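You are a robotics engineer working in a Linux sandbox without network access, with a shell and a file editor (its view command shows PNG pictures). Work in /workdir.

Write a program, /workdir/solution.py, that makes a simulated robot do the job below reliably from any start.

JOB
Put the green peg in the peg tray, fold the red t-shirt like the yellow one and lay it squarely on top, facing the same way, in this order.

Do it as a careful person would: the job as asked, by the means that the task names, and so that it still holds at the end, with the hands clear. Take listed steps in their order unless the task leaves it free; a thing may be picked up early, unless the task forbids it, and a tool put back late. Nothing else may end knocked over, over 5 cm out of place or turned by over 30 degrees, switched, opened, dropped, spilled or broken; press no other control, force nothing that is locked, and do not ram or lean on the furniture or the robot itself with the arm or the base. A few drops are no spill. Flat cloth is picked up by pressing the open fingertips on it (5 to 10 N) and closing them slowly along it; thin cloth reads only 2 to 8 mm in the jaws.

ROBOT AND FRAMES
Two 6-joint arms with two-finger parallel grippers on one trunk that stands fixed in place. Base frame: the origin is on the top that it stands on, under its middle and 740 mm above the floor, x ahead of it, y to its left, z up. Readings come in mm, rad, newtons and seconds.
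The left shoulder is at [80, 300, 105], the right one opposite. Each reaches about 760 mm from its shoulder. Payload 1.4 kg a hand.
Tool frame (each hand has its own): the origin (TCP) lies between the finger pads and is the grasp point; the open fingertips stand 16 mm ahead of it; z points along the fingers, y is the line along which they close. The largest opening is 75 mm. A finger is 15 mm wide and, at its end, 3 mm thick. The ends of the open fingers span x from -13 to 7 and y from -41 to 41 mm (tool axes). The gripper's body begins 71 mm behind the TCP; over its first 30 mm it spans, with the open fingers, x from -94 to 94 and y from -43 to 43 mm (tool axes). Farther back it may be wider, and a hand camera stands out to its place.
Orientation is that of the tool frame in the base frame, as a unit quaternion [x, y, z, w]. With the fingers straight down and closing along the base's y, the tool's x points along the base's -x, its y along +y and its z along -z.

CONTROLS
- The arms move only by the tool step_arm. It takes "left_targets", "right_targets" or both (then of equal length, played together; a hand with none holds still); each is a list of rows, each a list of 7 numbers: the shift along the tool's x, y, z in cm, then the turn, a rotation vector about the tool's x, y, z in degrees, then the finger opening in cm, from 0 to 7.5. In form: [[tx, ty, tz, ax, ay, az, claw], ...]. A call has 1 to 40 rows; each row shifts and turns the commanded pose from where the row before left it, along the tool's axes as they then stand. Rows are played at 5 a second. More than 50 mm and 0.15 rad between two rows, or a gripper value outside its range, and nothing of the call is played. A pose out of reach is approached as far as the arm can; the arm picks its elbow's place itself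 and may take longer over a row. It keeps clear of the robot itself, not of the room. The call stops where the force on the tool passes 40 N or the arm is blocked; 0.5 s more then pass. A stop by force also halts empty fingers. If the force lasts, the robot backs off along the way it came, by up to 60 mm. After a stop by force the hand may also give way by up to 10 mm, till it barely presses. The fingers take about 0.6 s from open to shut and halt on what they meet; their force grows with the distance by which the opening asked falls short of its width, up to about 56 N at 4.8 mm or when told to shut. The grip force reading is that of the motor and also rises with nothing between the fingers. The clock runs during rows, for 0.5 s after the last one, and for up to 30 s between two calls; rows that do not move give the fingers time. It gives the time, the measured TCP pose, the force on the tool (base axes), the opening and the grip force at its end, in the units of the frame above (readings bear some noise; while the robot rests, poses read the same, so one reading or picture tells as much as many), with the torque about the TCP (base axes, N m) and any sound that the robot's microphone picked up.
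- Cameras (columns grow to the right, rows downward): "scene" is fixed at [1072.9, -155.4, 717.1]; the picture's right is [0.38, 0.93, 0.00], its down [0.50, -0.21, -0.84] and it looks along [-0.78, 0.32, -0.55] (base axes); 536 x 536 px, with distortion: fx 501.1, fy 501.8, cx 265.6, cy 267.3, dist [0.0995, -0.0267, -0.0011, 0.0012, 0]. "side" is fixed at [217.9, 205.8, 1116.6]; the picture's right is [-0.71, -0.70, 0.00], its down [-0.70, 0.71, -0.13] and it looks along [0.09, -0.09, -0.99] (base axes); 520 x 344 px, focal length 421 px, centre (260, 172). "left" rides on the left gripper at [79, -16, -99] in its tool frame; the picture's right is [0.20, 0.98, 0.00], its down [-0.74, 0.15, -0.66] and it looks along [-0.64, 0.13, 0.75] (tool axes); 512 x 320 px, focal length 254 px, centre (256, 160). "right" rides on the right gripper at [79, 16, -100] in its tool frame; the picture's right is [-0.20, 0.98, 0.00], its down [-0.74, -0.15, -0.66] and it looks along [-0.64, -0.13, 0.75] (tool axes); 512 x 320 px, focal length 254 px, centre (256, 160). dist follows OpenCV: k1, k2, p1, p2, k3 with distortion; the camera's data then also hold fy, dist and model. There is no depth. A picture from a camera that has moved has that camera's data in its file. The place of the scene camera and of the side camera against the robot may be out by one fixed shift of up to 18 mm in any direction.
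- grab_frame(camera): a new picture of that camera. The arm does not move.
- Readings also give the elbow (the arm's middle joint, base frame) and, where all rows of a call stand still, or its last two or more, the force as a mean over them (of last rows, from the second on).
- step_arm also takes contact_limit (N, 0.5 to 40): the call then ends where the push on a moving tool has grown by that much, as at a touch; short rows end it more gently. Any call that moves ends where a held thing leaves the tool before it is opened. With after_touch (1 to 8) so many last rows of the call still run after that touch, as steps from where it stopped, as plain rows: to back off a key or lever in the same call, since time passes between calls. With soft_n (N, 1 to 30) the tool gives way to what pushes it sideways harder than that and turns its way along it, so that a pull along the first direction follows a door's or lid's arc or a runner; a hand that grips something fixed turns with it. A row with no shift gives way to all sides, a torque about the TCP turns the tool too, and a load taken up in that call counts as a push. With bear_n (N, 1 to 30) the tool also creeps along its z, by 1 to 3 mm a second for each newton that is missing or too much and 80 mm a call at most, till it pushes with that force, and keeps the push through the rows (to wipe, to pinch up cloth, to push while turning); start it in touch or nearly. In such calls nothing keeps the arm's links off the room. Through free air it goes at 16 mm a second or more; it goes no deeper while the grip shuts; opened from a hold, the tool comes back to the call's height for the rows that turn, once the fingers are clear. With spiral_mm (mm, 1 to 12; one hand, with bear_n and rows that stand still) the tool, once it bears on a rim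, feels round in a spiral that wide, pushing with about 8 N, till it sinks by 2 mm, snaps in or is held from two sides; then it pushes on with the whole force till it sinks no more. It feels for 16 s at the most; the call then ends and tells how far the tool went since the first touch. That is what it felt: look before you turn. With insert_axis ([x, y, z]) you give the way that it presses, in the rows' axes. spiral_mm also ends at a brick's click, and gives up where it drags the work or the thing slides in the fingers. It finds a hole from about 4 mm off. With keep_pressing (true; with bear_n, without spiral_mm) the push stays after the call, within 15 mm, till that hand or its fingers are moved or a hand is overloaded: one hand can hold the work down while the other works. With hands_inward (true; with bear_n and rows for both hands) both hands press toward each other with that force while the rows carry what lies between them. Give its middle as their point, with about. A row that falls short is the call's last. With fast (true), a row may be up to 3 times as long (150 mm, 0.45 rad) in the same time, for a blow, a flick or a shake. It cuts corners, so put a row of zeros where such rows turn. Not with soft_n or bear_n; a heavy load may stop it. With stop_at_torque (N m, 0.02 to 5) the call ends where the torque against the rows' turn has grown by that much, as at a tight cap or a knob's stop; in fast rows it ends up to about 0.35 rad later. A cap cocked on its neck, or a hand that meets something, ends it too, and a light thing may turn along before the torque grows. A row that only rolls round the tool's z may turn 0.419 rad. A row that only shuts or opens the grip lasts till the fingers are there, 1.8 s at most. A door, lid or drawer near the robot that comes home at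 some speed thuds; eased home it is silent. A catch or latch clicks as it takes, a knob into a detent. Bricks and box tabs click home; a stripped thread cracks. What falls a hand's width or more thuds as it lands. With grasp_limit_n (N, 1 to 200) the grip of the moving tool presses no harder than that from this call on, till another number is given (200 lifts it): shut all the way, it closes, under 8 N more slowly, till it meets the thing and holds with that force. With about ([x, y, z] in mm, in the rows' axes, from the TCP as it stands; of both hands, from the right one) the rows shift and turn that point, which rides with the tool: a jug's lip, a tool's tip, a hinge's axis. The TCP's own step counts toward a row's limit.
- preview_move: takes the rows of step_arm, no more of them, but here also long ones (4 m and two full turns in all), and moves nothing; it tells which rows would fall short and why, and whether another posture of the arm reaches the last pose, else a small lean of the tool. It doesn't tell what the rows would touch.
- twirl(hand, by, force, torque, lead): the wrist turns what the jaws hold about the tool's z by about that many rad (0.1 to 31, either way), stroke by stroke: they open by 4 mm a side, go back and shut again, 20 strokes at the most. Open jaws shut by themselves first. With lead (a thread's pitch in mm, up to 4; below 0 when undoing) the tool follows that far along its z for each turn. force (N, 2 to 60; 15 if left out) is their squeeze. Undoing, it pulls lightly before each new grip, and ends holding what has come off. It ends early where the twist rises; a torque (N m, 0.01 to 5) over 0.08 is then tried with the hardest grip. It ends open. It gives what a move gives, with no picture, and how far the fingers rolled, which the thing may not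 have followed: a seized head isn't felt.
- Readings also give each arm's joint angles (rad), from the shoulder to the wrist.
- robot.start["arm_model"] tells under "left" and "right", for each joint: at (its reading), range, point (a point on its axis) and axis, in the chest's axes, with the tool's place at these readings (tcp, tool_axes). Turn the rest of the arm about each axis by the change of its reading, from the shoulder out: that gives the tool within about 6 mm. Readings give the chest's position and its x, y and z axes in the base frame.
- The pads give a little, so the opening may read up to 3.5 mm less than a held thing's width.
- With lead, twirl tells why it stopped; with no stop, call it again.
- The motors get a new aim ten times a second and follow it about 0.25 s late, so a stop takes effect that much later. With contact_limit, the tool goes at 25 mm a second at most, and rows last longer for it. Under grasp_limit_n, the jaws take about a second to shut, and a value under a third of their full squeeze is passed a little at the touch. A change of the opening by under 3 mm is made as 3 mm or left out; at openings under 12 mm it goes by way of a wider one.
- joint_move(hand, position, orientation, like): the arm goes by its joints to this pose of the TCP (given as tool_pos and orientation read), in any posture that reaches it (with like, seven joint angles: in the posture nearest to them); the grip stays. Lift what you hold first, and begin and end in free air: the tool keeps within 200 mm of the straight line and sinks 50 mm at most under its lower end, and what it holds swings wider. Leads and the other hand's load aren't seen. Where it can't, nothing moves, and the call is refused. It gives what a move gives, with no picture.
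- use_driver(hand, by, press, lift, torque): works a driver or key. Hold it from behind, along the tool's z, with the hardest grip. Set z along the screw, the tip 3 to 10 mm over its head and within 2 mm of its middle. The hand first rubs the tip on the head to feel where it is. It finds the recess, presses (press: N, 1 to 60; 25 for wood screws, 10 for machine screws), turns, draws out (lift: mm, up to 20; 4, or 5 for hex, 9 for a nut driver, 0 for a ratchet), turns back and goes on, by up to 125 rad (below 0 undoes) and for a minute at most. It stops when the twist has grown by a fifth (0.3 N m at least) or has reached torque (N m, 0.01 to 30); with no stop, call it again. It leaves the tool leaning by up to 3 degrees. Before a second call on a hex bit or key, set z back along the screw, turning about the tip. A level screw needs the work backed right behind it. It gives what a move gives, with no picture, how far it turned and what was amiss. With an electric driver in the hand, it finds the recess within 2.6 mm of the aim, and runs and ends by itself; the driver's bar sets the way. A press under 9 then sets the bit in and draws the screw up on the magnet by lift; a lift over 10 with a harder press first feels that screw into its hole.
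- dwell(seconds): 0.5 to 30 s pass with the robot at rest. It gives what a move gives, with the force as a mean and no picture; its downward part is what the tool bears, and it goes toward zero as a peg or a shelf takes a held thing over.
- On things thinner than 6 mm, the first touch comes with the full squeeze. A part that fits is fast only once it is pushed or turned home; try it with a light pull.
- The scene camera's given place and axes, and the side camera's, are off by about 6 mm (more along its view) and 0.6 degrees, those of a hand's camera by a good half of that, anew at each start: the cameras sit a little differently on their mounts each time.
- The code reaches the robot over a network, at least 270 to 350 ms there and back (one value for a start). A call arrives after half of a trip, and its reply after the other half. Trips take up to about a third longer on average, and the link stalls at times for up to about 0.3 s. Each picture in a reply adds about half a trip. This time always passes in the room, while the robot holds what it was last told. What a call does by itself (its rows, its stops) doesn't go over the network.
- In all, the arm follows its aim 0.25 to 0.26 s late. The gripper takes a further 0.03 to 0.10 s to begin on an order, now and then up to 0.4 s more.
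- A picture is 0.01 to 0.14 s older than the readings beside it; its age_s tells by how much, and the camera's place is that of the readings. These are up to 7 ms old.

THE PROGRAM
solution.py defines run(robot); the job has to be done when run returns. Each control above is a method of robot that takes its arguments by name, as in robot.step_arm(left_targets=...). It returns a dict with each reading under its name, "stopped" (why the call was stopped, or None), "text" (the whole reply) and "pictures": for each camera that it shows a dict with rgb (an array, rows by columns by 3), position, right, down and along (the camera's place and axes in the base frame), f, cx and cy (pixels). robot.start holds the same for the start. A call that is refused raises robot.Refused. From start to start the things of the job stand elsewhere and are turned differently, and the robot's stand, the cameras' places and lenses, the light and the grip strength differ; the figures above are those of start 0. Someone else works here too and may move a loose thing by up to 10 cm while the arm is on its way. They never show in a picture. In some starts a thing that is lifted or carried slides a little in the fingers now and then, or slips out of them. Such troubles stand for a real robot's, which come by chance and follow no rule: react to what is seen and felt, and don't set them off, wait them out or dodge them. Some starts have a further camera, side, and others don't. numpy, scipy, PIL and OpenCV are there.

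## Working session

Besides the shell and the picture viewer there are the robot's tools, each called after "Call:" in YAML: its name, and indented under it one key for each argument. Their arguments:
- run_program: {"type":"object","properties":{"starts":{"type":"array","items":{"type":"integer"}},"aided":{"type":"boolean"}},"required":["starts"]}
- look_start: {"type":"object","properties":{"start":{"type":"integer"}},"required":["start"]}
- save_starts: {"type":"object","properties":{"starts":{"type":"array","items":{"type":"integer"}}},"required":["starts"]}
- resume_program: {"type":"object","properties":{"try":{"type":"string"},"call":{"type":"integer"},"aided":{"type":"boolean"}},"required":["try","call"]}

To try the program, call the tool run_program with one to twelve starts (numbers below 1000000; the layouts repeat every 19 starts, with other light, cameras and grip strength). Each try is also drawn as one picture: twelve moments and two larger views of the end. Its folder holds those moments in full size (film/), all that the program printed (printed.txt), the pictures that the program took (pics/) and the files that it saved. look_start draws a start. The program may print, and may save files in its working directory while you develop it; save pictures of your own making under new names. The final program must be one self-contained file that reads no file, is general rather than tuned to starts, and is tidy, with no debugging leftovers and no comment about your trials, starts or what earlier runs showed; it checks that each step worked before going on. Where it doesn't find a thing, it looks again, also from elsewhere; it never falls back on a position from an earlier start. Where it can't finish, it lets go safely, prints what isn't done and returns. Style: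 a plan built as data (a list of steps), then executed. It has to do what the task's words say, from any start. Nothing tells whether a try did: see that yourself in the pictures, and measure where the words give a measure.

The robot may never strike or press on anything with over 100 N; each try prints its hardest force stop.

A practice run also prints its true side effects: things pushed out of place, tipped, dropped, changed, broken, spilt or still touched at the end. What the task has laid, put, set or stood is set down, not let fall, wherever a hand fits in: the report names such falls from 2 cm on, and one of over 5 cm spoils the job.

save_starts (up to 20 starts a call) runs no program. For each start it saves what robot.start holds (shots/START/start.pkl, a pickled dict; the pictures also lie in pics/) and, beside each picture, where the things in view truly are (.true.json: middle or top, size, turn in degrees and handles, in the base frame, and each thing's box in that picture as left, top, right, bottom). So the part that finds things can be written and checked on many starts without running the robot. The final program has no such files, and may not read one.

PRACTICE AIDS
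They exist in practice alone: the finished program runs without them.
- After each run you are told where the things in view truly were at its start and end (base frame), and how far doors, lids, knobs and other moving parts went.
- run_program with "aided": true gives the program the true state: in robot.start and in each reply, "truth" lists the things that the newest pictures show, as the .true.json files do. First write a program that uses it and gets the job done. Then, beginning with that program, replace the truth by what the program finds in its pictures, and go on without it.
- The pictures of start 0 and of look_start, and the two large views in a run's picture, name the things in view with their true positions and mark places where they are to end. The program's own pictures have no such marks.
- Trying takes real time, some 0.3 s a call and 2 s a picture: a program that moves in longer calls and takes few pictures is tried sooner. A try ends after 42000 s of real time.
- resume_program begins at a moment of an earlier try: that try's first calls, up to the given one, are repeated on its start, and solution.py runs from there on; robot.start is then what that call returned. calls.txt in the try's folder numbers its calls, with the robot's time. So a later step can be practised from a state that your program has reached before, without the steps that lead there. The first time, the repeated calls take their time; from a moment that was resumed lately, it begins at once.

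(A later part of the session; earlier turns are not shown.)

```bash
cd /workdir; cat src/1_kin.py src/2_arms.py
```

```text
"""Put the green peg in its tray, then fold the red t-shirt and lay it on the pile.

Lengths are in mm.  All places are in the table's frame: the base frame turned so that ALONG runs
along the table's front edge, toward the pile, and INWARD away from that edge.  A hand's place is
that of its fingertips.
"""
import math
import re
from collections import namedtuple

import cv2
import numpy as np
from scipy import ndimage
from scipy.spatial.transform import Rotation

# ---------------------------------------------------------------------------------- geometry

ALONG, INWARD, UP = np.eye(3)
FLAT = np.array([1.0, 1.0, 0.0])


def at(x, y, z=0.0):
    return np.array([x, y, z], float)


def length(vector):
    return float(np.linalg.norm(vector))


def unit(vector):
    return vector / max(length(vector), 1e-9)


def toward(angle):
    return at(math.cos(angle), math.sin(angle))


def bearing(vector):
    return math.atan2(vector[1], vector[0])


def left_of(vector):
    return at(-vector[1], vector[0])


def turned(angle):
    return np.column_stack([toward(angle), left_of(toward(angle)), UP])


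def wrapped(angle, period=2 * math.pi):
    return (angle + period / 2) % period - period / 2


# -------------------------------------------------------------------------------- kinematics

HANDS = ("left", "right")
MOUNT_ANGLE = math.pi / 4
TO_TABLE = turned(-MOUNT_ANGLE)
FOOT = {"left": TO_TABLE @ at(60, 300), "right": TO_TABLE @ at(60, -300)}
POLE = unit(TO_TABLE @ at(-0.28, 0, 1))
TIP = at(-3, 0, 16)
SHOULDER_OUT, SHOULDER_UP, UPPER_ARM, FOREARM, FOREARM_BEND = 20.0, 105.0, 264.0, 252.2, 0.2402
WRIST, HAND, CRANK = 74.0, 166.3 + TIP[2], 44.0 + TIP[0]
LOW = np.array([-2.5 - MOUNT_ANGLE, -1.53, 0.30, -1.535, -1.535, -2.059])
HIGH = np.array([2.5 - MOUNT_ANGLE, 2.05, 3.05, 1.535, 1.535, 2.059])
PARKED = {"left": np.array([0.55, -0.55, 1.9, 1.0, 0, 0]), "right": np.array([-1.45, -0.45, 1.8, 1.0, 0, 0])}

# Balls that cover a hand (tool axes) and, after them, the links behind it.
HAND_BALLS = np.array([[79, 0, -99], [30, 0, -120], [-44, 0, -105], [-70, 0, -88], [-20, 0, -45], [-44, 0, -166]]) - TIP
RADII = np.array([24, 18, 50, 40, 28, 45, 40, 48, 40, 42, 45, 55, 45.0])


def chain(hand, joints):
    """Fingertip places, tool axes and covering balls for rows of (pan, shoulder, elbow, pitch, yaw, roll)."""
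    pan, lift, bend, pitch, yaw, roll = np.atleast_2d(joints).T[:, :, None]
    out, side = np.cos(pan) * ALONG + np.sin(pan) * INWARD, np.cos(pan) * INWARD - np.sin(pan) * ALONG

    def ray(angle):
        return np.sin(angle) * out + np.cos(angle) * UP

    shoulder = FOOT[hand] + SHOULDER_UP * UP + SHOULDER_OUT * out
    elbow = shoulder + UPPER_ARM * ray(lift)
    wrist = elbow + FOREARM * ray(lift + bend - FOREARM_BEND)
    link, belly = ray(lift + bend + pitch), ray(lift + bend + pitch + math.pi / 2)
    knuckle = wrist + WRIST * link
    z, flank = np.cos(yaw) * link + np.sin(yaw) * side, np.cos(yaw) * side - np.sin(yaw) * link
    x, y = np.cos(roll) * belly + np.sin(roll) * flank, np.cos(roll) * flank - np.sin(roll) * belly
    tips, axes = knuckle + HAND * z + CRANK * x, np.stack([x, y, z], 2)
    links = [knuckle - 55 * belly, wrist, wrist - 35 * belly, (2 * wrist + elbow) / 3, (wrist + 2 * elbow) / 3,
             elbow, (elbow + shoulder) / 2]
    balls = np.concatenate([tips[:, None] + np.einsum("nij,kj->nki", axes, HAND_BALLS), np.stack(links, 1)], 1)
    return tips, axes, balls


def pose_of(hand, joints):
    tips, axes, _ = chain(hand, joints)
    return tips[0], axes[0]


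def reach_with(hand, tip, wrists):
    """Joints that bring the fingertips to tip with each row of (slope, yaw, roll), and the spans they need."""
    slope, yaw, roll = wrists.T
    ahead = WRIST + HAND * np.cos(yaw) - CRANK * np.sin(roll) * np.sin(yaw)
    aside = HAND * np.sin(yaw) + CRANK * np.sin(roll) * np.cos(yaw)
    offset = (tip - FOOT[hand]) * FLAT
    swing = np.arcsin(np.clip(aside / max(length(offset), 1.0), -0.99, 0.99))
    out = length(offset) * np.cos(swing) - SHOULDER_OUT - ahead * np.sin(slope) - CRANK * np.cos(roll) * np.cos(slope)
    up = tip[2] - SHOULDER_UP - ahead * np.cos(slope) + CRANK * np.cos(roll) * np.sin(slope)
    span = np.hypot(out, up)
    cosine = np.clip((span ** 2 - UPPER_ARM ** 2 - FOREARM ** 2) / (2 * UPPER_ARM * FOREARM), -0.999, 0.9999)
    bend = np.arccos(cosine) + FOREARM_BEND
    lift = np.arctan2(out, up) - np.arctan2(FOREARM * np.sqrt(1 - cosine ** 2), UPPER_ARM + FOREARM * cosine)
    return np.stack([bearing(offset) - swing, lift, bend, slope - lift - bend, yaw, roll], 1), span


def joints_for(hand, tip, axes):
    x, _, z = axes.T
    out = unit((tip - HAND * z - CRANK * x - FOOT[hand]) * FLAT)
    slope = wrapped(math.atan2(z @ out, z[2]) - 2.5) + 2.5
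    belly = math.cos(slope) * out - math.sin(slope) * UP
    yaw = math.asin(np.clip(z @ left_of(out), -1, 1))
    roll = math.atan2(x @ np.cross(z, belly), x @ belly)
    return reach_with(hand, tip, np.array([[slope, yaw, roll]]))[0][0]


# A hand's goal: where its fingertips go, and wishes (tool axis number, direction, weight) for its attitude.
Goal = namedtuple("Goal", "tip wishes")


def gripping(tip, closing):
    """The goal with the fingers down and both fingertips level on the line of closing."""
    return Goal(tip, [(1, closing, at(4, 4, 30)), (2, -UP, 2.0)])


def strain(hand, goal, wrists, boxes):
    """How far each candidate wrist misses the wishes, the joint ranges and the room it needs; and its balls."""
    joints, span = reach_with(hand, goal.tip, wrists)
    _, axes, balls = chain(hand, joints)
    near = balls[:, :9]
    terms = [weight * (axes[:, :, axis] - direction) for axis, direction, weight in goal.wishes]
    terms.append(0.6 * np.maximum(0, span - 498)[:, None])
    terms.append(60 * np.maximum(0, np.maximum(LOW + 0.1 - joints, joints - HIGH + 0.1)))
    girth = np.interp(balls[:, :, 2], (130, 190), (78, 62))
    overlaps = [RADII + 5 - balls[:, :, 2], RADII + girth - np.linalg.norm(np.cross(balls, POLE), axis=2)]
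    for other, foot in FOOT.items():
        count, room = (6, 80) if other == hand else (9, 70)
        overlaps.append(RADII[:count] + room - np.linalg.norm((balls[:, :count] - foot) * FLAT, axis=2))
    for box in boxes:
        outside = np.abs((near - box.centre * FLAT) @ turned(box.angle)) - at(*np.divide(box.size, 2), box.centre[2])
        overlaps.append(RADII[:9] + 5 - np.linalg.norm(np.maximum(0, outside), axis=2))
    return np.concatenate(terms + [0.3 * np.maximum(0, overlap) for overlap in overlaps], 1), balls


def solve(goals, start, boxes, idle=None, keep=0.25):
    """The posture near start that best meets the hands' goals, and its remaining strain."""
    first = np.concatenate([[start[hand][1:4].sum(), *start[hand][4:]] for hand in goals])
    count = len(first)
    resting = [chain(hand, joints)[2] for hand, joints in (idle or {}).items()]

    def residuals(wrists):
        terms, bodies = [keep * (wrists - first)], list(resting)
        for index, (hand, goal) in enumerate(goals.items()):
            term, balls = strain(hand, goal, wrists[:, 3 * index:3 * index + 3], boxes)
            terms.append(term)
            bodies.append(balls)
        if len(bodies) == 2:
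            gaps = np.linalg.norm(bodies[0][:, :, None] - bodies[1][:, None], axis=3) - RADII[:, None] - RADII
            terms.append(0.15 * np.maximum(0, 35 - gaps).reshape(len(wrists), -1))
        return np.concatenate(terms, 1)

    wrists, probes = first, np.vstack([np.zeros(count), 1e-5 * np.eye(count)])
    for _ in range(30):
        rows = residuals(wrists + probes)
        slopes = (rows[1:] - rows[0]) / 1e-5
        step = -np.linalg.solve(slopes @ slopes.T + 0.3 * np.eye(count), slopes @ rows[0])
        trials = wrists + np.outer([0, 1, 0.5, 0.25, 0.1, 0.03], step * min(1, 0.5 / (np.abs(step).max() + 1e-9)))
        costs = (residuals(trials) ** 2).sum(1)
        wrists = trials[costs.argmin()]
        if costs.min() > costs[0] - 1e-3:
            break
    posture = {hand: reach_with(hand, goal.tip, wrists[None, 3 * index:3 * index + 3])[0][0]
               for index, (hand, goal) in enumerate(goals.items())}
    return posture, float((residuals(wrists[None])[0, count:] ** 2).sum())


def solve_afresh(hand, goal, boxes):
    """One arm's best joints for a goal, from whichever way round the wrist gets there."""
    slope = 2.9 - max(0.0, goal.tip[2] - 100) / 250
    seeds = reach_with(hand, goal.tip, np.array([[slope, 0, roll] for roll in (-1.4, 0, 1.4)]))[0]
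    return min((solve({hand: goal}, {hand: seed}, boxes, keep=0.02) for seed in seeds), key=lambda found: found[1])


# ------------------------------------------------------------------------------------ motion

FRICTION = np.radians([0.45, 0.8, 0.9, 2.2, 2.0, 1.3])
SAG = np.radians([0, 0.3, -0.2, 0.6, 0, 0])
STIFFNESS = 1000.0 * np.array([80, 80, 80, 10, 10, 10])
FULL_STEP, FULL_TURN, MOST_ROWS = 46.0, 0.14, 40
CLEAR_HEIGHT, HOLDING = 115.0, 0.7

# A stretch of motion: postures to pass, the finger opening at its end, and the longest step of a row.
Leg = namedtuple("Leg", "postures opening step rows", defaults=(FULL_STEP, 1))


class Setback(Exception):
    """A step did not go as planned; the scene has to be looked at again."""


def pressing(posture, force):
    """The aim at which the soft joints make the fingertips bear straight down with force."""
    aims = {}
    for hand, joints in posture.items():
        heights = chain(hand, joints + np.vstack([np.zeros(6), 1e-4 * np.eye(6)]))[0][:, 2]
        aims[hand] = joints - force * (heights[1:] - heights[0]) / 1e-4 / STIFFNESS
    return aims


def paced(aims, leg):
    """Poses along the joint aims, for each hand, spaced evenly and no farther apart than the leg allows."""
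    knots = np.arange(len(aims))
    fine = np.linspace(0, knots[-1], 16 * knots[-1] + 1)

    def between(hand, places):
        joints = np.array([aim[hand] for aim in aims])
        return chain(hand, np.stack([np.interp(places, knots, column) for column in joints.T], 1))[:2]

    effort = np.full(len(fine) - 1, 1e-6)
    for hand in aims[0]:
        tips, axes = between(hand, fine)
        turns = np.arccos(np.clip((np.einsum("nij,nij->n", axes[1:], axes[:-1]) - 1) / 2, -1, 1))
        shifts = np.linalg.norm(np.diff(tips, axis=0), axis=1)
        effort = np.maximum(effort, np.maximum(shifts / leg.step, turns / (FULL_TURN * max(1, leg.step / FULL_STEP))))
    total = np.concatenate([[0], np.cumsum(effort)])
    marks = np.linspace(0, total[-1], max(math.ceil(total[-1]), leg.rows) + 1)[1:]
    return {hand: list(zip(*between(hand, np.interp(marks, total, fine)))) for hand in aims[0]}


def rejoining(pose, step):
    """Two steps that lead from a pose to one of a path."""
    turn = Rotation.from_matrix(pose[1].T @ step[1]).as_rotvec()
    return [(pose[0] + part * (step[0] - pose[0]), pose[1] @ Rotation.from_rotvec(part * turn).as_matrix(), step[2])
            for part in (1 / 3, 2 / 3)]


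class Arms:
    """Plans and plays the arms' moves, aiming each joint ahead by what its friction holds back."""

    def __init__(self, robot):
        self.robot, self.reading, self.boxes = robot, robot.start, []
        self.aim = {hand: self.pose(hand) for hand in HANDS}
        self.claw = {hand: min(75.0, self.opening(hand)) for hand in HANDS}
        self.lead = {hand: np.array([FRICTION - SAG, -FRICTION - SAG]) for hand in HANDS}

    def pose(self, hand):
        axes = TO_TABLE @ Rotation.from_quat(self.reading[hand + "_orientation"]).as_matrix()
        return TO_TABLE @ self.reading[hand + "_tool_pos"] + axes @ TIP, axes

    def opening(self, hand):
        return self.reading[hand + "_opening"]

    def posture(self, hands=HANDS):
        return {hand: joints_for(hand, *self.pose(hand)) for hand in hands}

    def through(self, posture, stations, idle=None):
        """The postures that meet each station's goals in turn, from posture on, and their mean strain."""
        if idle is None:
            idle = self.posture([hand for hand in HANDS if hand not in posture])
        postures, total = [], 0.0
        for goals in stations:
            posture, cost = solve(goals, posture, self.boxes, idle)
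            postures.append(posture)
            total += cost
        return postures, total / len(stations)

    def shifted(self, posture, shift):
        """The posture with the fingertips moved by shift (one for all, or one a hand) in the same attitude."""
        goals = {}
        for hand, joints in posture.items():
            tip, axes = pose_of(hand, joints)
            goals[hand] = Goal(tip + (shift[hand] if isinstance(shift, dict) else shift),
                               [(1, axes[:, 1], at(8, 8, 30)), (2, axes[:, 2], 4.0)])
        return self.through(posture, [goals])[0][0]

    def raised(self, posture, height=CLEAR_HEIGHT):
        return self.shifted(posture, {hand: UP * max(0.0, height - pose_of(hand, joints)[0][2])
                                      for hand, joints in posture.items()})

    def travel(self, posture, opening):
        """Go to posture from above, over everything on the table."""
        way = [self.raised(self.posture(posture)), self.raised(posture), self.shifted(posture, 12 * UP)]
        self.move([Leg(way[:1], None), Leg(way[1:], opening), Leg([posture], opening, 12)], learn=True)

    def park(self):
        if any(np.abs(joints - PARKED[hand]).max() > 0.15 for hand, joints in self.posture().items()):
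            self.move([Leg([self.raised(self.posture()), PARKED], None)])

    def move(self, legs, learn=False, **options):
        """Play the legs; with learn, note how far the joints trail their aims at the end."""
        hands = list(legs[0].postures[0])
        posture = self.posture(hands)
        aims = [{hand: joints_for(hand, *self.aim[hand]) for hand in hands}]
        lead = {hand: aims[0][hand] - posture[hand] for hand in hands}
        run_up = {hand: np.zeros(6) for hand in hands}
        claw, paths = dict(self.claw), {hand: [] for hand in hands}
        for leg in legs:
            aims = aims[-1:]
            for following in leg.postures:
                for hand in hands:
                    change = following[hand] - posture[hand]
                    run_up[hand] = change + np.where(change * run_up[hand] >= 0, run_up[hand], 0)
                    lead[hand] = np.select([change > 0.002, change < -0.002], self.lead[hand], lead[hand])
                posture = following
                aims.append({hand: np.clip(posture[hand] + lead[hand], LOW + 0.01, HIGH - 0.01) for hand in hands})
            for hand, poses in paced(aims, leg).items():
                openings = np.linspace(claw[hand], claw[hand] if leg.opening is None else leg.opening, len(poses) + 1)
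                paths[hand] += [(*pose, opening) for pose, opening in zip(poses, openings[1:])]
                claw[hand] = openings[-1]
        self.play(paths, fast=any(leg.step > FULL_STEP for leg in legs), **options)
        for hand, joints in self.posture(hands if learn else []).items():
            for known, moved in zip(self.lead[hand], (run_up[hand] > 0.03, run_up[hand] < -0.03)):
                known[moved] += 0.6 * np.clip(aims[-1][hand] - joints - known, -FRICTION, FRICTION)[moved]

    def rows(self, hand, path):
        rows = []
        for tip, axes, opening in path:
            last_tip, last_axes = self.aim[hand]
            shift = last_axes.T @ (tip - axes @ TIP - last_tip) + TIP
            turn = Rotation.from_matrix(last_axes.T @ axes).as_rotvec(degrees=True)
            rows.append([*(shift / 10).tolist(), *turn.tolist(), float(opening) / 10])
            self.aim[hand], self.claw[hand] = (tip, axes), opening
        return rows

    def play(self, paths, **options):
        """Play each hand's poses; a thing that only shifts in the fingers does not end them."""
        while any(paths.values()):
            rows = {hand + "_targets": self.rows(hand, path[:MOST_ROWS]) for hand, path in paths.items()}
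            self.reading = self.robot.step_arm(**rows, **options)
            stopped, done = self.reading["stopped"], MOST_ROWS
            if stopped or "out of reach" in self.reading["text"]:
                self.aim.update({hand: self.pose(hand) for hand in paths})
                shifted = re.search(r"row (\d+).*left the tool", stopped or "")
                if not shifted or min(map(self.opening, paths)) < HOLDING:
                    raise Setback(stopped or "a pose was out of reach")
                done = int(shifted[1]) - 1
            paths = {hand: path[done:] for hand, path in paths.items()}
            if stopped:
                paths = {hand: rejoining(self.aim[hand], path[0]) + path for hand, path in paths.items()}
```

```bash
cd /workdir; cat src/3_see.py src/4_work.py src/dbg.py dev/last.py dev/show.py dev/rep.py
```

```text
# ------------------------------------------------------------------------------------ vision

CELL, GRID_CORNER, GRID_SHAPE = 2.0, at(-230, -500), (390, 620)

# Colours as (least hue, greatest hue, least saturation), measured against the bare table.
HUES = {"red": (-35, 25, 0.27), "brown": (22, 62, 0.17), "yellow": (58, 100, 0.21), "green": (100, 178, 0.13),
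        "blue": (190, 280, 0.17)}
TRAY_COLOURS = ("brown", "blue", "green")

# A rectangular thing: the middle of its top, the bearing of its length, and (length, width).
Box = namedtuple("Box", "centre angle size")


def cell_of(point):
    return np.round((point - GRID_CORNER)[..., :2] / CELL).astype(int)


def place_of(cells):
    return GRID_CORNER + CELL * np.asarray(cells, float) @ np.eye(2, 3)


GRID = place_of(np.dstack(np.indices(GRID_SHAPE)[::-1]))


def window(field, point, half):
    """The part of a map that lies within half cells of point; zero beyond the map."""
    column, row = cell_of(point)
    return cv2.warpAffine(field, np.float32([[1, 0, half - column], [0, 1, half - row]]), (2 * half + 1,) * 2)


class View:
    """A picture, with what is needed to lay it out as a map of the table."""

    def __init__(self, camera, picture, arms, white=np.array([0.06, 0.16, 5.0]), shift=0.0):
        self.picture = picture
        self.position = TO_TABLE @ picture["position"] + shift
        self.axes = TO_TABLE @ np.column_stack([picture[name] for name in ("right", "down", "along")])
        logs = np.log(cv2.GaussianBlur(np.float32(picture["rgb"]), (0, 0), 0.7) + 4)
        self.tones = np.dstack([logs[..., 0] - logs[..., 1], logs[..., 1] - logs[..., 2], logs.mean(2)])
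        self.clear = self.unhidden(camera, arms)
        self.white = self.table_tone(white)

    def pixels(self, points):
        x, y, depth = np.moveaxis((points - self.position) @ self.axes, -1, 0)
        x, y = x / np.maximum(depth, 1), y / np.maximum(depth, 1)
        if "dist" in self.picture:
            k1, k2, p1, p2, k3 = self.picture["dist"]
            square = np.minimum(x * x + y * y, 1.5)
            gain = 1 + square * (k1 + square * (k2 + square * k3))
            x, y = (x * gain + 2 * p1 * x * y + p2 * (square + 2 * x * x),
                    y * gain + 2 * p2 * x * y + p1 * (square + 2 * y * y))
        focal = self.picture["f"]
        pixels = np.stack([self.picture["cx"] + focal * x, self.picture["cy"] + self.picture.get("fy", focal) * y], -1)
        return np.where(depth[..., None] > 1, np.clip(pixels - 0.5, -5000, 5000), -5000).astype(np.float32)

    def unhidden(self, camera, arms):
        """Which pixels the robot itself does not cover."""
        clear = np.ones(self.tones.shape[:2], np.uint8)
        balls = [(height * POLE, 45 if height < 40 else 16) for height in range(20, 900, 20)]
        for hand, joints in arms.posture().items():
            tip, axes = arms.pose(hand)
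            if hand == camera:
                gap = arms.opening(hand) / 2
                solids = [[(x, side * y, z) for z, xs, ys in ((3, (-13, 13), (gap - 3, gap + 7)),
                                                              (-40, (-20, 22), (gap - 3, gap + 22)),
                                                              (-75, (-20, 22), (gap - 3, gap + 27)))
                           for x in xs for y in ys] for side in (-1, 1)]
                solids.append([(x, y, z) for x in (-60, 14) for y in (-52, 52) for z in (-70, -95)])
                for solid in solids:
                    cv2.fillConvexPoly(clear, cv2.convexHull(np.int32(self.pixels(tip + solid @ axes.T))), 0)
            else:
                balls += list(zip(chain(hand, joints)[2][0], RADII))
                balls += [(tip + axes @ at(0, side * arms.opening(hand) / 2, -20), 20) for side in (-1, 1)]
            balls += [(FOOT[hand] + height * UP, 55) for height in (30, 100, 170)]
        rows, columns = np.indices(clear.shape)[:, 1::3, 1::3]
        rays = np.dstack([columns - self.picture["cx"], rows - self.picture["cy"], np.full(rows.shape, self.picture["f"])])
        rays = rays @ self.axes.T / np.linalg.norm(rays, axis=2, keepdims=True)
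        centres, radii = (np.array(column) for column in zip(*balls))
        tangents = np.sqrt(np.maximum(1, ((centres - self.position) ** 2).sum(1) - (radii + 12) ** 2))
        free = np.uint8((rays @ (centres - self.position).T < tangents).all(2))
        return clear * cv2.resize(free, clear.shape[::-1], interpolation=cv2.INTER_NEAREST)

    def sample(self, height):
        """The tones on the level plane at height, and where they are known."""
        pixels = self.pixels(GRID + height * UP)
        return cv2.remap(self.tones, pixels, None, cv2.INTER_LINEAR), cv2.remap(self.clear, pixels, None, cv2.INTER_NEAREST)

    def table_tone(self, usual):
        """The tone of the bare table, or the usual one where too little of it shows."""
        tones, known = self.sample(0)
        pale = tones[(known > 0) & (np.abs(tones[..., 0]) < 0.25) & (np.abs(tones[..., 1] - 0.12) < 0.32)
                     & (np.abs(GRID[..., 1] + 80) < 250)]
        return np.median(pale[pale[:, 2] >= np.median(pale[:, 2])], 0) if len(pale) > 400 else usual

    def map(self, colours, height):
        """Evidence for the colours on the plane at height: 1 where seen, -1 where not, 0 where unknown."""
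        tones, known = self.sample(height)
        a, b, _ = np.moveaxis(tones - self.white, -1, 0)
        hue, saturation = (np.degrees(np.arctan2(b, a)) + 60) % 360 - 60, np.hypot(a, b)
        strength = np.max([saturation / least * ((hue > low) & (hue < high))
                           for low, high, least in map(HUES.get, colours)], 0)
        return np.float32(np.clip(4 * (strength - 1), -1, 1) * known)

    def front_edge(self):
        """How far inward the table's front edge lies: where the bare top ends."""
        tones, known = self.sample(0)
        a, b, light = np.moveaxis(tones - self.white, -1, 0)
        bare = known * np.where((np.hypot(a, b) < 0.1) & (light > -0.45), 1.0, -1.0)
        rise = np.cumsum(bare[:, np.abs(GRID[0, :, 0] - 300) < 450].sum(1))
        sharpness = rise[20:] - 2 * rise[10:-10] + rise[:-20]
        return GRID[10 + sharpness[:GRID_SHAPE[0] // 3].argmax(), 0, 1] + CELL / 2


def agreement(field, pattern, slack):
    """The shift of pattern, from the middle of field, at which both agree best, and how well (-1 to 1)."""
    overlap = cv2.matchTemplate(np.abs(field), np.abs(pattern), cv2.TM_CCORR)
    scores = cv2.matchTemplate(field, pattern, cv2.TM_CCORR) / (overlap + 0.05 * np.abs(pattern).sum() + 1e-6)
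    shifts = CELL * (np.dstack(np.indices(scores.shape)[::-1]) - len(scores) // 2)
    best = np.unravel_index((scores - 0.02 * (shifts ** 2).sum(2) / slack ** 2).argmax(), scores.shape)
    return at(*shifts[best]), float(scores[best])


def fit_shape(field, corners, centre, angles, reach, slack=60.0, margin=12.0):
    """Where near centre, and at which of the angles, a polygon best matches a map; and how well."""
    half = int((np.linalg.norm(corners, axis=1).max() + margin) / CELL) + 2
    part, best = window(field, centre, half + int(reach / CELL)), None
    for angle in angles:
        inside = np.zeros((2 * half + 1,) * 2, np.uint8)
        cv2.fillPoly(inside, [np.int32(16 * (corners @ turned(angle)[:2, :2].T / CELL + half))], 1, shift=4)
        depth = ndimage.distance_transform_edt(inside) * CELL
        around = ndimage.distance_transform_edt(1 - inside) * CELL <= margin
        pattern = np.where(inside, np.where(depth <= margin, 1.0, 0.15), -1.0 * around)
        shift, score = agreement(part, np.float32(pattern), slack)
        if best is None or score > best[2]:
            best = (place_of(cell_of(centre)) + shift + centre[2] * UP, angle, score)
    return best


def corners_of(size):
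    return np.array([[1, 1], [-1, 1], [-1, -1], [1, -1]]) * np.divide(size, 2)


def blobs(field, least_area):
    """The outlines of the patches in a map, largest first; hidden cells count as the nearest known ones."""
    gap, nearest = ndimage.distance_transform_edt(field == 0, return_indices=True)
    mask = np.uint8((field[tuple(nearest)] > 0) & (gap < 25))
    mask = cv2.morphologyEx(cv2.morphologyEx(mask, cv2.MORPH_CLOSE, np.ones((3, 3))), cv2.MORPH_OPEN, np.ones((3, 3)))
    contours = sorted(cv2.findContours(mask, cv2.RETR_EXTERNAL, cv2.CHAIN_APPROX_NONE)[0], key=cv2.contourArea, reverse=True)
    return [evenly(place_of(contour[:, 0])) for contour in contours if cv2.contourArea(contour) * CELL ** 2 >= least_area]


def evenly(outline):
    """The closed outline, smoothed, with one point to a millimetre; it runs clockwise."""
    outline = ndimage.uniform_filter1d(outline, 3, axis=0, mode="wrap")
    arcs = np.concatenate([[0], np.cumsum(np.linalg.norm(outline - np.roll(outline, -1, 0), axis=1))])
    return np.column_stack([np.interp(np.arange(arcs[-1]), arcs[:-1], column, period=arcs[-1]) for column in outline.T])


def stretch(outline, point, start, end):
    """The part of an outline from start to end millimetres on from point, which count clockwise."""
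    nearest = np.linalg.norm(outline - point, axis=1).argmin()
    return outline[(nearest + np.arange(start, end, np.sign(end - start))) % len(outline)]


def line_through(points):
    """A point on the line that most of the points lie on, and its direction from the first to the last."""
    dx, dy, x, y = cv2.fitLine(np.float32(points[:, :2]), cv2.DIST_L1, 0, 0.01, 0.01).ravel()
    return at(x, y), at(dx, dy) * np.sign(at(dx, dy) @ (points[-1] - points[0]) or 1)


def crossing(outline, point, direction):
    """Where the line from point in a direction last leaves an outline."""
    aside = np.abs((outline - point) @ left_of(direction))
    return point + direction * ((outline[aside < aside.min() + 3] - point) @ direction).max()


def box_round(outline, height=0.0):
    centre, size, degrees = cv2.minAreaRect(np.float32(outline[:, :2]))
    angle = math.radians(degrees) + (math.pi / 2 if size[1] > size[0] else 0)
    return Box(at(*centre, height), wrapped(angle, math.pi), (max(size), min(size)))


def farthest(outline, direction):
    """The end of an outline in a direction."""
    extent = outline @ unit(direction)
    ends = outline[extent > extent.max() - 3]
    return ends[np.linalg.norm(ends - outline[extent.argmax()], axis=1) < 25].mean(0)


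def inward_at(outline, point, radius=45):
    """The direction from a point on an outline into the shape."""
    near = stretch(outline, point, -radius, radius)
    return unit(6 * left_of(unit(near[0] - near[-1])) + near.mean(0) - point)


# ------------------------------------------------------------------------- looking and taking

HOVER, PRESS = 42.0, 6.0
PEG_TOP, TRAY_TOP, PILE_TOP = 16.0, 30.0, 42.0

# Where the fingers go down: their middle, the line along which they close, their opening, and how far the hand
# moves while they close, so that one finger can stay where it is.
Pinch = namedtuple("Pinch", "point closing opening sweep", defaults=(np.zeros(3),))

# A place for each hand, with the turn since the pinch, the way the fingers point, and how much each tool axis matters.
Station = namedtuple("Station", "places turn pointing weights", defaults=(0.0, -UP, (1, 1, 1.5)))


def attitude(closing, station):
    upright = turned(station.turn) @ np.column_stack([left_of(closing), closing, -UP])
    tilt = np.cross(-UP, unit(station.pointing))
    return Rotation.from_rotvec(unit(tilt) * math.asin(min(1.0, length(tilt)))).as_matrix() @ upright


class Bench:
    """The robot at its table: looks at it, and takes hold of things where the hand cameras see them."""

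    def __init__(self, robot):
        self.robot, self.arms = robot, Arms(robot)
        self.whites = {camera: View(camera, picture, self.arms).white
                       for camera, picture in robot.start["pictures"].items()}
        self.offset, self.views, self.edge = np.zeros(3), [], None
        self.misses = {hand: np.zeros(3) for hand in HANDS}

    def grab(self, camera):
        picture = self.robot.grab_frame(camera=camera)["pictures"][camera]
        view = View(camera, picture, self.arms, self.whites[camera], self.offset * (camera == "side"))
        self.whites[camera] = view.white
        return view

    def look(self):
        self.arms.park()
        self.views = [self.grab("side")]
        self.edge = self.views[0].front_edge()

    def map(self, colours, height, views=None):
        """The map from the first of the views that sees each cell; only what is on the table counts."""
        field = np.zeros(GRID_SHAPE, np.float32)
        for view in views or self.views:
            field = np.where(field == 0, view.map(colours, height), field)
        return np.where(GRID[..., 1] < self.edge - (20 if views else 0), np.float32(0 if views else -1), field)

    def find_box(self, colours, height, sizes):
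        """The patch of these colours whose length and width lie within sizes."""
        field = self.map(colours, height)
        for outline in blobs(field, 0.5 * sizes[0][0] * sizes[1][0]):
            box = box_round(outline, height)
            if all(low <= side <= high for side, (low, high) in zip(box.size, sizes)):
                centre, angle, _ = fit_shape(field, corners_of(box.size), box.centre,
                                             box.angle + np.radians(np.arange(-6, 7, 1.5)), 10)
                return Box(centre, angle, box.size)
        raise Setback("nothing %s of the right size is in view" % colours[0])

    def find_again(self, view, colours, box, slack=25.0):
        """The box as a hand camera sees it from close by."""
        centre, angle, score = fit_shape(self.map(colours, box.centre[2], [view]), corners_of(box.size), box.centre,
                                         box.angle + np.radians(np.arange(-12, 13, 2)), 50, slack)
        if score < 0.5:
            raise Setback("the %s thing is not where it was" % colours[0])
        return Box(centre, angle, box.size)

    def cloth(self, height=3.0):
        outlines = blobs(self.map(["red"], height), 8000)
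        if not outlines:
            raise Setback("the red t-shirt is not in view")
        return outlines[0]

    def miss(self, hand, point, height, colour="red"):
        """How far from its place in the overview the hand's camera sees the cloth around point."""
        half, reach = 70, 22
        known = CELL * np.round(self.misses[hand] / CELL)
        seen = window(self.map([colour], height, [self.grab(hand)]), point + known, half)
        spread = cv2.getGaussianKernel(2 * half + 1, 50 / CELL)
        shift, score = agreement(window(self.map([colour], height), point, half + reach),
                                 np.float32(seen * (spread @ spread.T)), 18.0)
        if score < 0.6:
            raise Setback("the cloth is not where it was")
        self.misses[hand] = known - shift
        return known - shift

    def goals(self, closings, station, misses):
        wishes = {hand: attitude(closing, station).T for hand, closing in closings.items()}
        return {hand: Goal(station.places[hand] + misses.get(hand, 0),
                           list(zip(range(3), axes, station.weights)))
                for hand, axes in wishes.items()}

    def stance(self, pinches, route=()):
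        """The posture for the pinches, each hand the way round that also suits the route; and the closing lines."""
        goals, posture, closings = {}, {}, {}
        stations = [station for leg in route for station in leg.postures]
        for hand, pinch in pinches.items():
            options = []
            for closing in (pinch.closing, -pinch.closing):
                goal = gripping(pinch.point, closing)
                found, cost = solve_afresh(hand, goal, self.arms.boxes)
                if stations:
                    cost += 2 * self.arms.through(found, [self.goals({hand: closing}, one, {}) for one in stations], {})[1]
                options.append((cost + 0.1 * found[hand][5] ** 2, goal, found[hand], closing))
            _, goals[hand], posture[hand], closings[hand] = min(options, key=lambda option: option[0])
        return self.arms.through(posture, [goals] * 2)[0][-1], closings

    def legs(self, posture, closings, route, misses):
        """The route with postures in place of its stations."""
        legs = []
        for leg in route:
            postures = self.arms.through(posture, [self.goals(closings, one, misses) for one in leg.postures])[0]
            legs.append(leg._replace(postures=postures))
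            posture = postures[-1]
        return legs

    def line_up(self, posture, opening, height, colour="red"):
        """Hover over the posture's places and find by how much each hand has to shift to be over them."""
        arms, points = self.arms, {hand: pose_of(hand, joints)[0] for hand, joints in posture.items()}
        for attempt in range(2):
            known = dict(self.misses)
            hovering = arms.shifted(posture, {hand: known[hand] + HOVER * UP for hand in posture})
            arms.move([Leg([hovering], opening, 12)]) if attempt else arms.travel(hovering, opening)
            misses = {hand: self.miss(hand, point, height, colour) for hand, point in points.items()}
            if all(length(miss - known[hand]) < 16 for hand, miss in misses.items()):
                break
        return misses

    def settle(self, posture, opening):
        """Bring the fingertips to just over the posture, correcting for where the joints come to rest."""
        arms = self.arms
        for height in (30, 20):
            arms.move([Leg([arms.shifted(posture, height * UP)], opening, 12)], learn=True)
            if all(length((arms.pose(hand)[0] - pose_of(hand, joints)[0]) * FLAT) < 3 for hand, joints in posture.items()):
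                break

    def carry(self, pinches, route, release, height=3.0):
        """Pinch the cloth, take it along the route and let it go."""
        self.lay(*self.take(pinches, route, height), route, release)

    def take(self, pinches, route, height):
        arms, opening = self.arms, max(pinch.opening for pinch in pinches.values())
        posture, closings = self.stance(pinches, route)
        misses = self.line_up(posture, opening, height)
        posture = arms.shifted(posture, misses)
        closed = arms.shifted(posture, {hand: pinch.sweep for hand, pinch in pinches.items()})
        self.settle(posture, opening)
        arms.move([Leg([arms.shifted(posture, 8 * UP)], opening, 14), Leg([posture], opening, 9),
                   Leg([pressing(posture, PRESS)], opening, 16), Leg([pressing(closed, PRESS + 0.5)], 0, rows=4)])
        if min(arms.opening(hand) for hand in pinches) < HOLDING:
            raise Setback("the fingers closed on nothing")
        return closed, closings, misses

    def lay(self, closed, closings, misses, route, release):
        arms, legs = self.arms, self.legs(closed, closings, route + release, misses)
        arms.move([Leg([arms.shifted(closed, 10 * UP)], 0)] + legs[:len(route)])
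        held = min(map(arms.opening, closed)) >= HOLDING
        arms.move(legs[len(route):])
        if not held:
            raise Setback("the cloth slipped from the fingers")

    def push(self, points, shift, force=3.0, height=3.0):
        """Slide the cloth along under lightly pressing fingertips."""
        arms = self.arms
        posture, _ = self.stance({hand: Pinch(point, unit(shift), 30) for hand, point in points.items()})
        posture = arms.shifted(posture, self.line_up(posture, 30, height))
        way = [arms.shifted(posture, shift * part) for part in (0, 0.1, 0.55, 1)]
        self.settle(posture, 30)
        arms.move([Leg([arms.shifted(posture, 8 * UP)], 30, 14), Leg([posture], 30, 9),
                   Leg([pressing(one, force) for one in way], 30, 20), Leg([arms.shifted(way[-1], 25 * UP)], 30, 30)])

    def let_go(self):
        """Open the hands where they are, low enough that nothing falls, and clear them."""
        arms = self.arms
        posture = arms.posture()
        arms.move([Leg([arms.shifted(posture, 2 * UP)], 40, rows=3), Leg([arms.raised(posture)], 40, 30)])


# ======================= development only =======================
import builtins, time, traceback, pickle
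np.set_printoptions(precision=1, suppress=True, linewidth=200)
def log(*a):
    with open('log.txt', 'a') as f: builtins.print(*a, file=f)
PEGS=[(252,-82),(206,-194),(263,-172),(315,-24),(235,-58),(181,-95),(191,-144),(225,153),(117,15),(317,-69),(196,-209),(171,18),(165,81),(273,-64),(156,-32),(247,-120),(233,-151),(59,-107),(191,6)]
DBG = dict(tag='', t0=time.time(), truth={}, n=0)
def layout(robot):
    p = [t for t in robot.start['truth'] if t['name'] == 'green peg'][0]['centre']
    return int(np.argmin([math.hypot(p[0] - a, p[1] - b) for a, b in PEGS]))
def wrap(cls, name, after=None, before=None):
    inner = getattr(cls, name)
    def outer(self, *a, **k):
        if before: before(self, *a, **k)
        r = None
        try:
            r = inner(self, *a, **k); return r
        finally:
            if after: after(self, r, *a, **k)
    setattr(cls, name, outer)
def after_play(s, r, paths, **k):
    r = s.reading; DBG['n'] += 1
    extra = [l[:200] for l in r['text'].split('\n') if l and not l.startswith(('left_', 'right_', 'chest', 'clock', 'left joints', 'right joints'))]
    log(f"[{r['clock']:.1f}s real {time.time()-DBG['t0']:.0f}] {DBG['tag']} rows {len(next(iter(paths.values())))}", (r['stopped'] or '')[:150], extra or '')
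def after_move(s, r, legs, **k):
    for h, q in legs[-1].postures[-1].items():
        p, R = s.pose(h); p1, R1 = pose_of(h, q)
        log('    ', h, 'at', p, 'err', p - p1, 'jerr', np.degrees(joints_for(h, p, R) - q), 'tilt', round(math.degrees(math.acos(min(1, -R[2, 2])))), 'open', s.opening(h), 'F', np.array(s.reading[h + '_wrist_force']))
wrap(Arms, 'play', after_play); wrap(Arms, 'move', after_move)
def tt(p): return (TO_TABLE @ p).round().astype(int).tolist()
def grab(self, camera):
    shift = self.offset * (camera == "side")
    r = self.robot.grab_frame(camera=camera); DBG['n'] += 1
    for t in r.get('truth', []):
        if 'centre' in t: DBG['truth'][t['name']] = t
    t = DBG['truth'].get('red t-shirt')
    if t and camera == 'side':
        log('   truth', [tt(p) for p in t['own_corners']], 'neck', tt(t['neck']), 'open', t['lies_open'], 'top', t['top_z'], {k: v for k, v in t.items() if k not in ('name', 'centre', 'corners', 'own_corners', 'neck', 'lies_open', 'top_z', 'box')} or '')
    with open('snaps.txt', 'a') as f: builtins.print(repr((DBG['tag'], (camera,), DBG['truth'])), file=f)
    with open('states.pkl', 'ab') as f: pickle.dump((DBG['tag'], camera, DBG['n'], {k: v for k, v in self.arms.reading.items() if k != 'pictures'}, shift, self.whites, self.edge), f)
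    view = View(camera, r['pictures'][camera], self.arms, self.whites[camera], shift); self.whites[camera] = view.white
    return view
if 'Bench' in globals():
    Bench.grab = grab
    wrap(Bench, 'miss', lambda s, r, hand, point, *a: log('   miss', hand, point, '->', r))
    wrap(Bench, 'find_box', lambda s, r, c, *a: log('   box', c, r))
    wrap(Bench, 'find_again', lambda s, r, v, c, box, *a: log('   again', c, r and (r.centre - box.centre, round(math.degrees(r.angle - box.angle)))))
    wrap(Bench, 'look', lambda s, r: s.grab('scene') if DBG['tag'] in DBG.get('scene', ()) else None)
    wrap(Bench, 'carry', before=lambda s, pinches, *a, **k: log('   pinch', {h: (p.point, round(math.degrees(bearing(p.closing)))) for h, p in pinches.items()}))
def drive(robot, plan, job=None):
    job = job or Job(robot)
    for step in plan:
        DBG['tag'] = step.__name__
        for attempt in range(3):
            log('==', step.__name__, attempt, 'call', DBG['n'])
            try:
                step(job); break
            except Setback as e:
                log('   SETBACK', e)
                try: job.let_go(); job.look()
                except Setback as e2: log('   SETBACK in let_go', e2); return job
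                if 'slipped' in str(e) or 'left the tool' in str(e): return job
            except Exception:
                log(traceback.format_exc()); return job
        else: return job
    return job
def after_legs(s, legs, posture, closings, route, misses):
    for leg, plan in zip(legs, route):
        for q, st in zip(leg.postures, plan.postures):
            for h in q:
                e = length(pose_of(h, q[h])[0] - st.places[h] - misses[h])
                if e > 2: log('   SHORT', DBG['tag'], h, st.places[h], round(e))
    if DBG['tag'] == 'transfer': log('   attitudes', [(round(math.degrees(bearing(R[:, 0]))), round(math.degrees(math.asin(R[2, 0]))), round(math.degrees(math.acos(-R[2, 2])))) for leg in legs[1:3] for q in leg.postures for R in [pose_of('left', q['left'])[1]]])
def after_stance(s, r, pinches, *a):
    for h, q in r[0].items():
        R = pose_of(h, q)[1]; tilt = math.degrees(math.acos(min(1, -R[2, 2]))); off = math.degrees(math.acos(min(1, R[:, 1] @ r[1][h]))); slant = math.degrees(math.asin(R[2, 1]))
        if tilt > 30 or off > 10 or abs(slant) > 2: log('   STANCE', DBG['tag'], h, pinches[h].point, 'tilt', round(tilt), 'off', round(off), 'slant', round(slant, 1))
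wrap(Bench, 'legs', after_legs); wrap(Bench, 'stance', after_stance)
"""python3 dev/last.py RUN tag,tag starts [kw]: last side map of each tag, one row a start"""
import sys,glob,cv2,numpy as np
sys.path.insert(0,'/workdir/dev')
from show import *
run,tags=sys.argv[1:3]; rest=sys.argv[3:]; only=[a for a in rest if a.isdigit()]; kw=dict(res=2.0,u0=-40,u1=580,v0=-420,v1=80); kw.update((a.split('=')[0],float(a.split('=')[1])) for a in rest if '=' in a); cols=int(kw.pop('cols',0)); ims=[]; tags=tags.split(',')
for d in sorted(glob.glob(f'/workdir/runs/{run}_start*'),key=lambda d:int(d.split('start')[1].split('_')[0])):
    s=d.split('start')[1]
    if only and s not in only: continue
    sn=snaps(d)
    for tag in tags:
        hit=[x for x in sn if x[0]==tag and 'side' in x[1]]
        if hit:
            im,px=uvmap(load(hit[-1][1]['side']),**kw); t=hit[-1][2].get('red t-shirt')
            if t:
                for k,p in enumerate(t['own_corners']+[t['neck']]): cv2.putText(im,'0123n'[k],tuple(np.add(px(p@U,p@V),(-4,4)).tolist()),0,0.4,(0,255,0),1)
            cv2.putText(im,s+' '+tag,(5,15),0,0.5,(0,255,255),1); ims.append(im)
        elif len(tags)>1 and ims: ims.append(np.zeros_like(ims[-1]))
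cv2.imwrite('/workdir/dev/o.png',mont(ims,cols or (len(tags) if len(tags)>2 else 4)))
"""python3 dev/show.py RUN cam tag[,tag..] [raw] [starts..]: ortho maps in table axes (right=-U.. up=-V) of tagged snaps"""
import cv2,sys,glob,json,numpy as np,os
sys.path.insert(0,'/workdir/dev')
from mont import mont
from ortho import project
U=np.array([1,1,0])/2**.5; V=np.array([-1,1,0])/2**.5
def load(f):
    c=json.load(open(f[:-4]+'.json')); c['rgb']=cv2.imread(f)[:,:,::-1].copy(); return c
def snaps(d):
    """[(tag, {cam: file}, truth)]"""
    fs=sorted(f for f in glob.glob(f'{d}/pics/*.png') if not os.path.basename(f).startswith('000_') and os.path.exists(f[:-4]+'.json')); out=[]
    if not os.path.exists(f'{d}/snaps.txt'): return out
    for l in open(f'{d}/snaps.txt'):
        tag,cams,truth=eval(l); got={}
        for c in cams:
            if fs: got[c]=fs.pop(0); assert c in got[c],(c,got[c])
        out.append((tag,got,truth))
    return out
def uvmap(c,z=3,res=1.6,u0=-80,u1=560,v0=-460,v1=60):
    Vv,Uu=np.meshgrid(np.arange(v1,v0,-res),np.arange(u0,u1,res),indexing='ij')
    P=Uu[...,None]*U+Vv[...,None]*V+[0,0,z]
    uv=np.nan_to_num(project(c,P),nan=-9).astype(np.float32)
    im=cv2.remap(c['rgb'],uv[...,0]-0.5,uv[...,1]-0.5,cv2.INTER_LINEAR)[:,:,::-1].copy()
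    px=lambda u,v:(int((u-u0)/res),int((v1-v)/res))
    for u in range(-100,900,100):
        for v in range(-400,200,100): cv2.circle(im,px(u,v),1 if u and v else 2,(255,255,0),-1)
    return im,px
if __name__=='__main__':
    run,cam,tags=sys.argv[1:4]; rest=sys.argv[4:]; raw='raw' in rest; only=[a for a in rest if a.isdigit()]; kw=dict((a.split('=')[0],float(a.split('=')[1])) for a in rest if '=' in a); cols=int(kw.pop('cols',0)); sc=kw.pop('sc',0.7)
    ims=[]
    for d in sorted(glob.glob(f'/workdir/runs/{run}_start*'),key=lambda d:int(d.split('start')[1].split('_')[0])):
        s=d.split('start')[1]
        if only and s not in only: continue
        for tag,got,truth in snaps(d):
            if tag in tags.split(',') and cam in got:
                c=load(got[cam])
                if raw: im=cv2.resize(c['rgb'][:,:,::-1],None,fx=sc,fy=sc,interpolation=cv2.INTER_AREA if sc<1 else cv2.INTER_CUBIC)
                else:
                    im,px=uvmap(c,**kw); t=truth.get('red t-shirt')
                    if t:
                        for k,p in enumerate(t['own_corners']+[t['neck']]): cv2.putText(im,'0123n'[k],tuple(np.add(px(p@U,p@V),(-4,4)).tolist()),0,0.4,(0,255,0),1)
                cv2.putText(im,s+' '+tag,(5,20),0,0.7,(0,255,255),2); ims.append(im)
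    cv2.imwrite('/workdir/dev/o.png',mont(ims,cols or (3 if len(ims)<10 else 4)))
"""rebuild the Views of a run: states(run,start) -> [(tag,cam,n,reading,picture,shift,whites,edge,truth)]"""
import sys,pickle,glob,numpy as np,cv2,math
sys.path.insert(0,'/workdir/dev')
from vt import S,R,paint
from show import snaps,load
from mont import mont
def states(run,s):
    d=f'/workdir/runs/{run}_start{s}'; out=[]; f=open(d+'/states.pkl','rb')
    for tag,got,truth in snaps(d):
        try: t,cam,n,reading,shift,whites,edge=pickle.load(f)[:7]
        except EOFError: break
        out.append(dict(tag=t,cam=cam,n=n,reading=reading,pic=load(got[cam]),shift=shift,whites=whites,edge=edge,truth=truth,file=got[cam]))
    return out
def view(x,own=False): return S.View(x['cam'],x['pic'],S.Arms(R(x['reading'])),x['whites'][x['cam']],x['shift'])
```

```bash
cd /workdir; python3 dev/last.py 011 open_heap,bare_side,fold_first_side,fold_second_side 0 1 2 4 5 9 res=1.6; cp dev/o.png dev/o1.png; python3 dev/last.py 011 open_heap,bare_side,fold_first_side,fold_second_side 12 13 14 16 18 res=1.6; cp dev/o.png dev/o2.png
```

```text
(no output)
```

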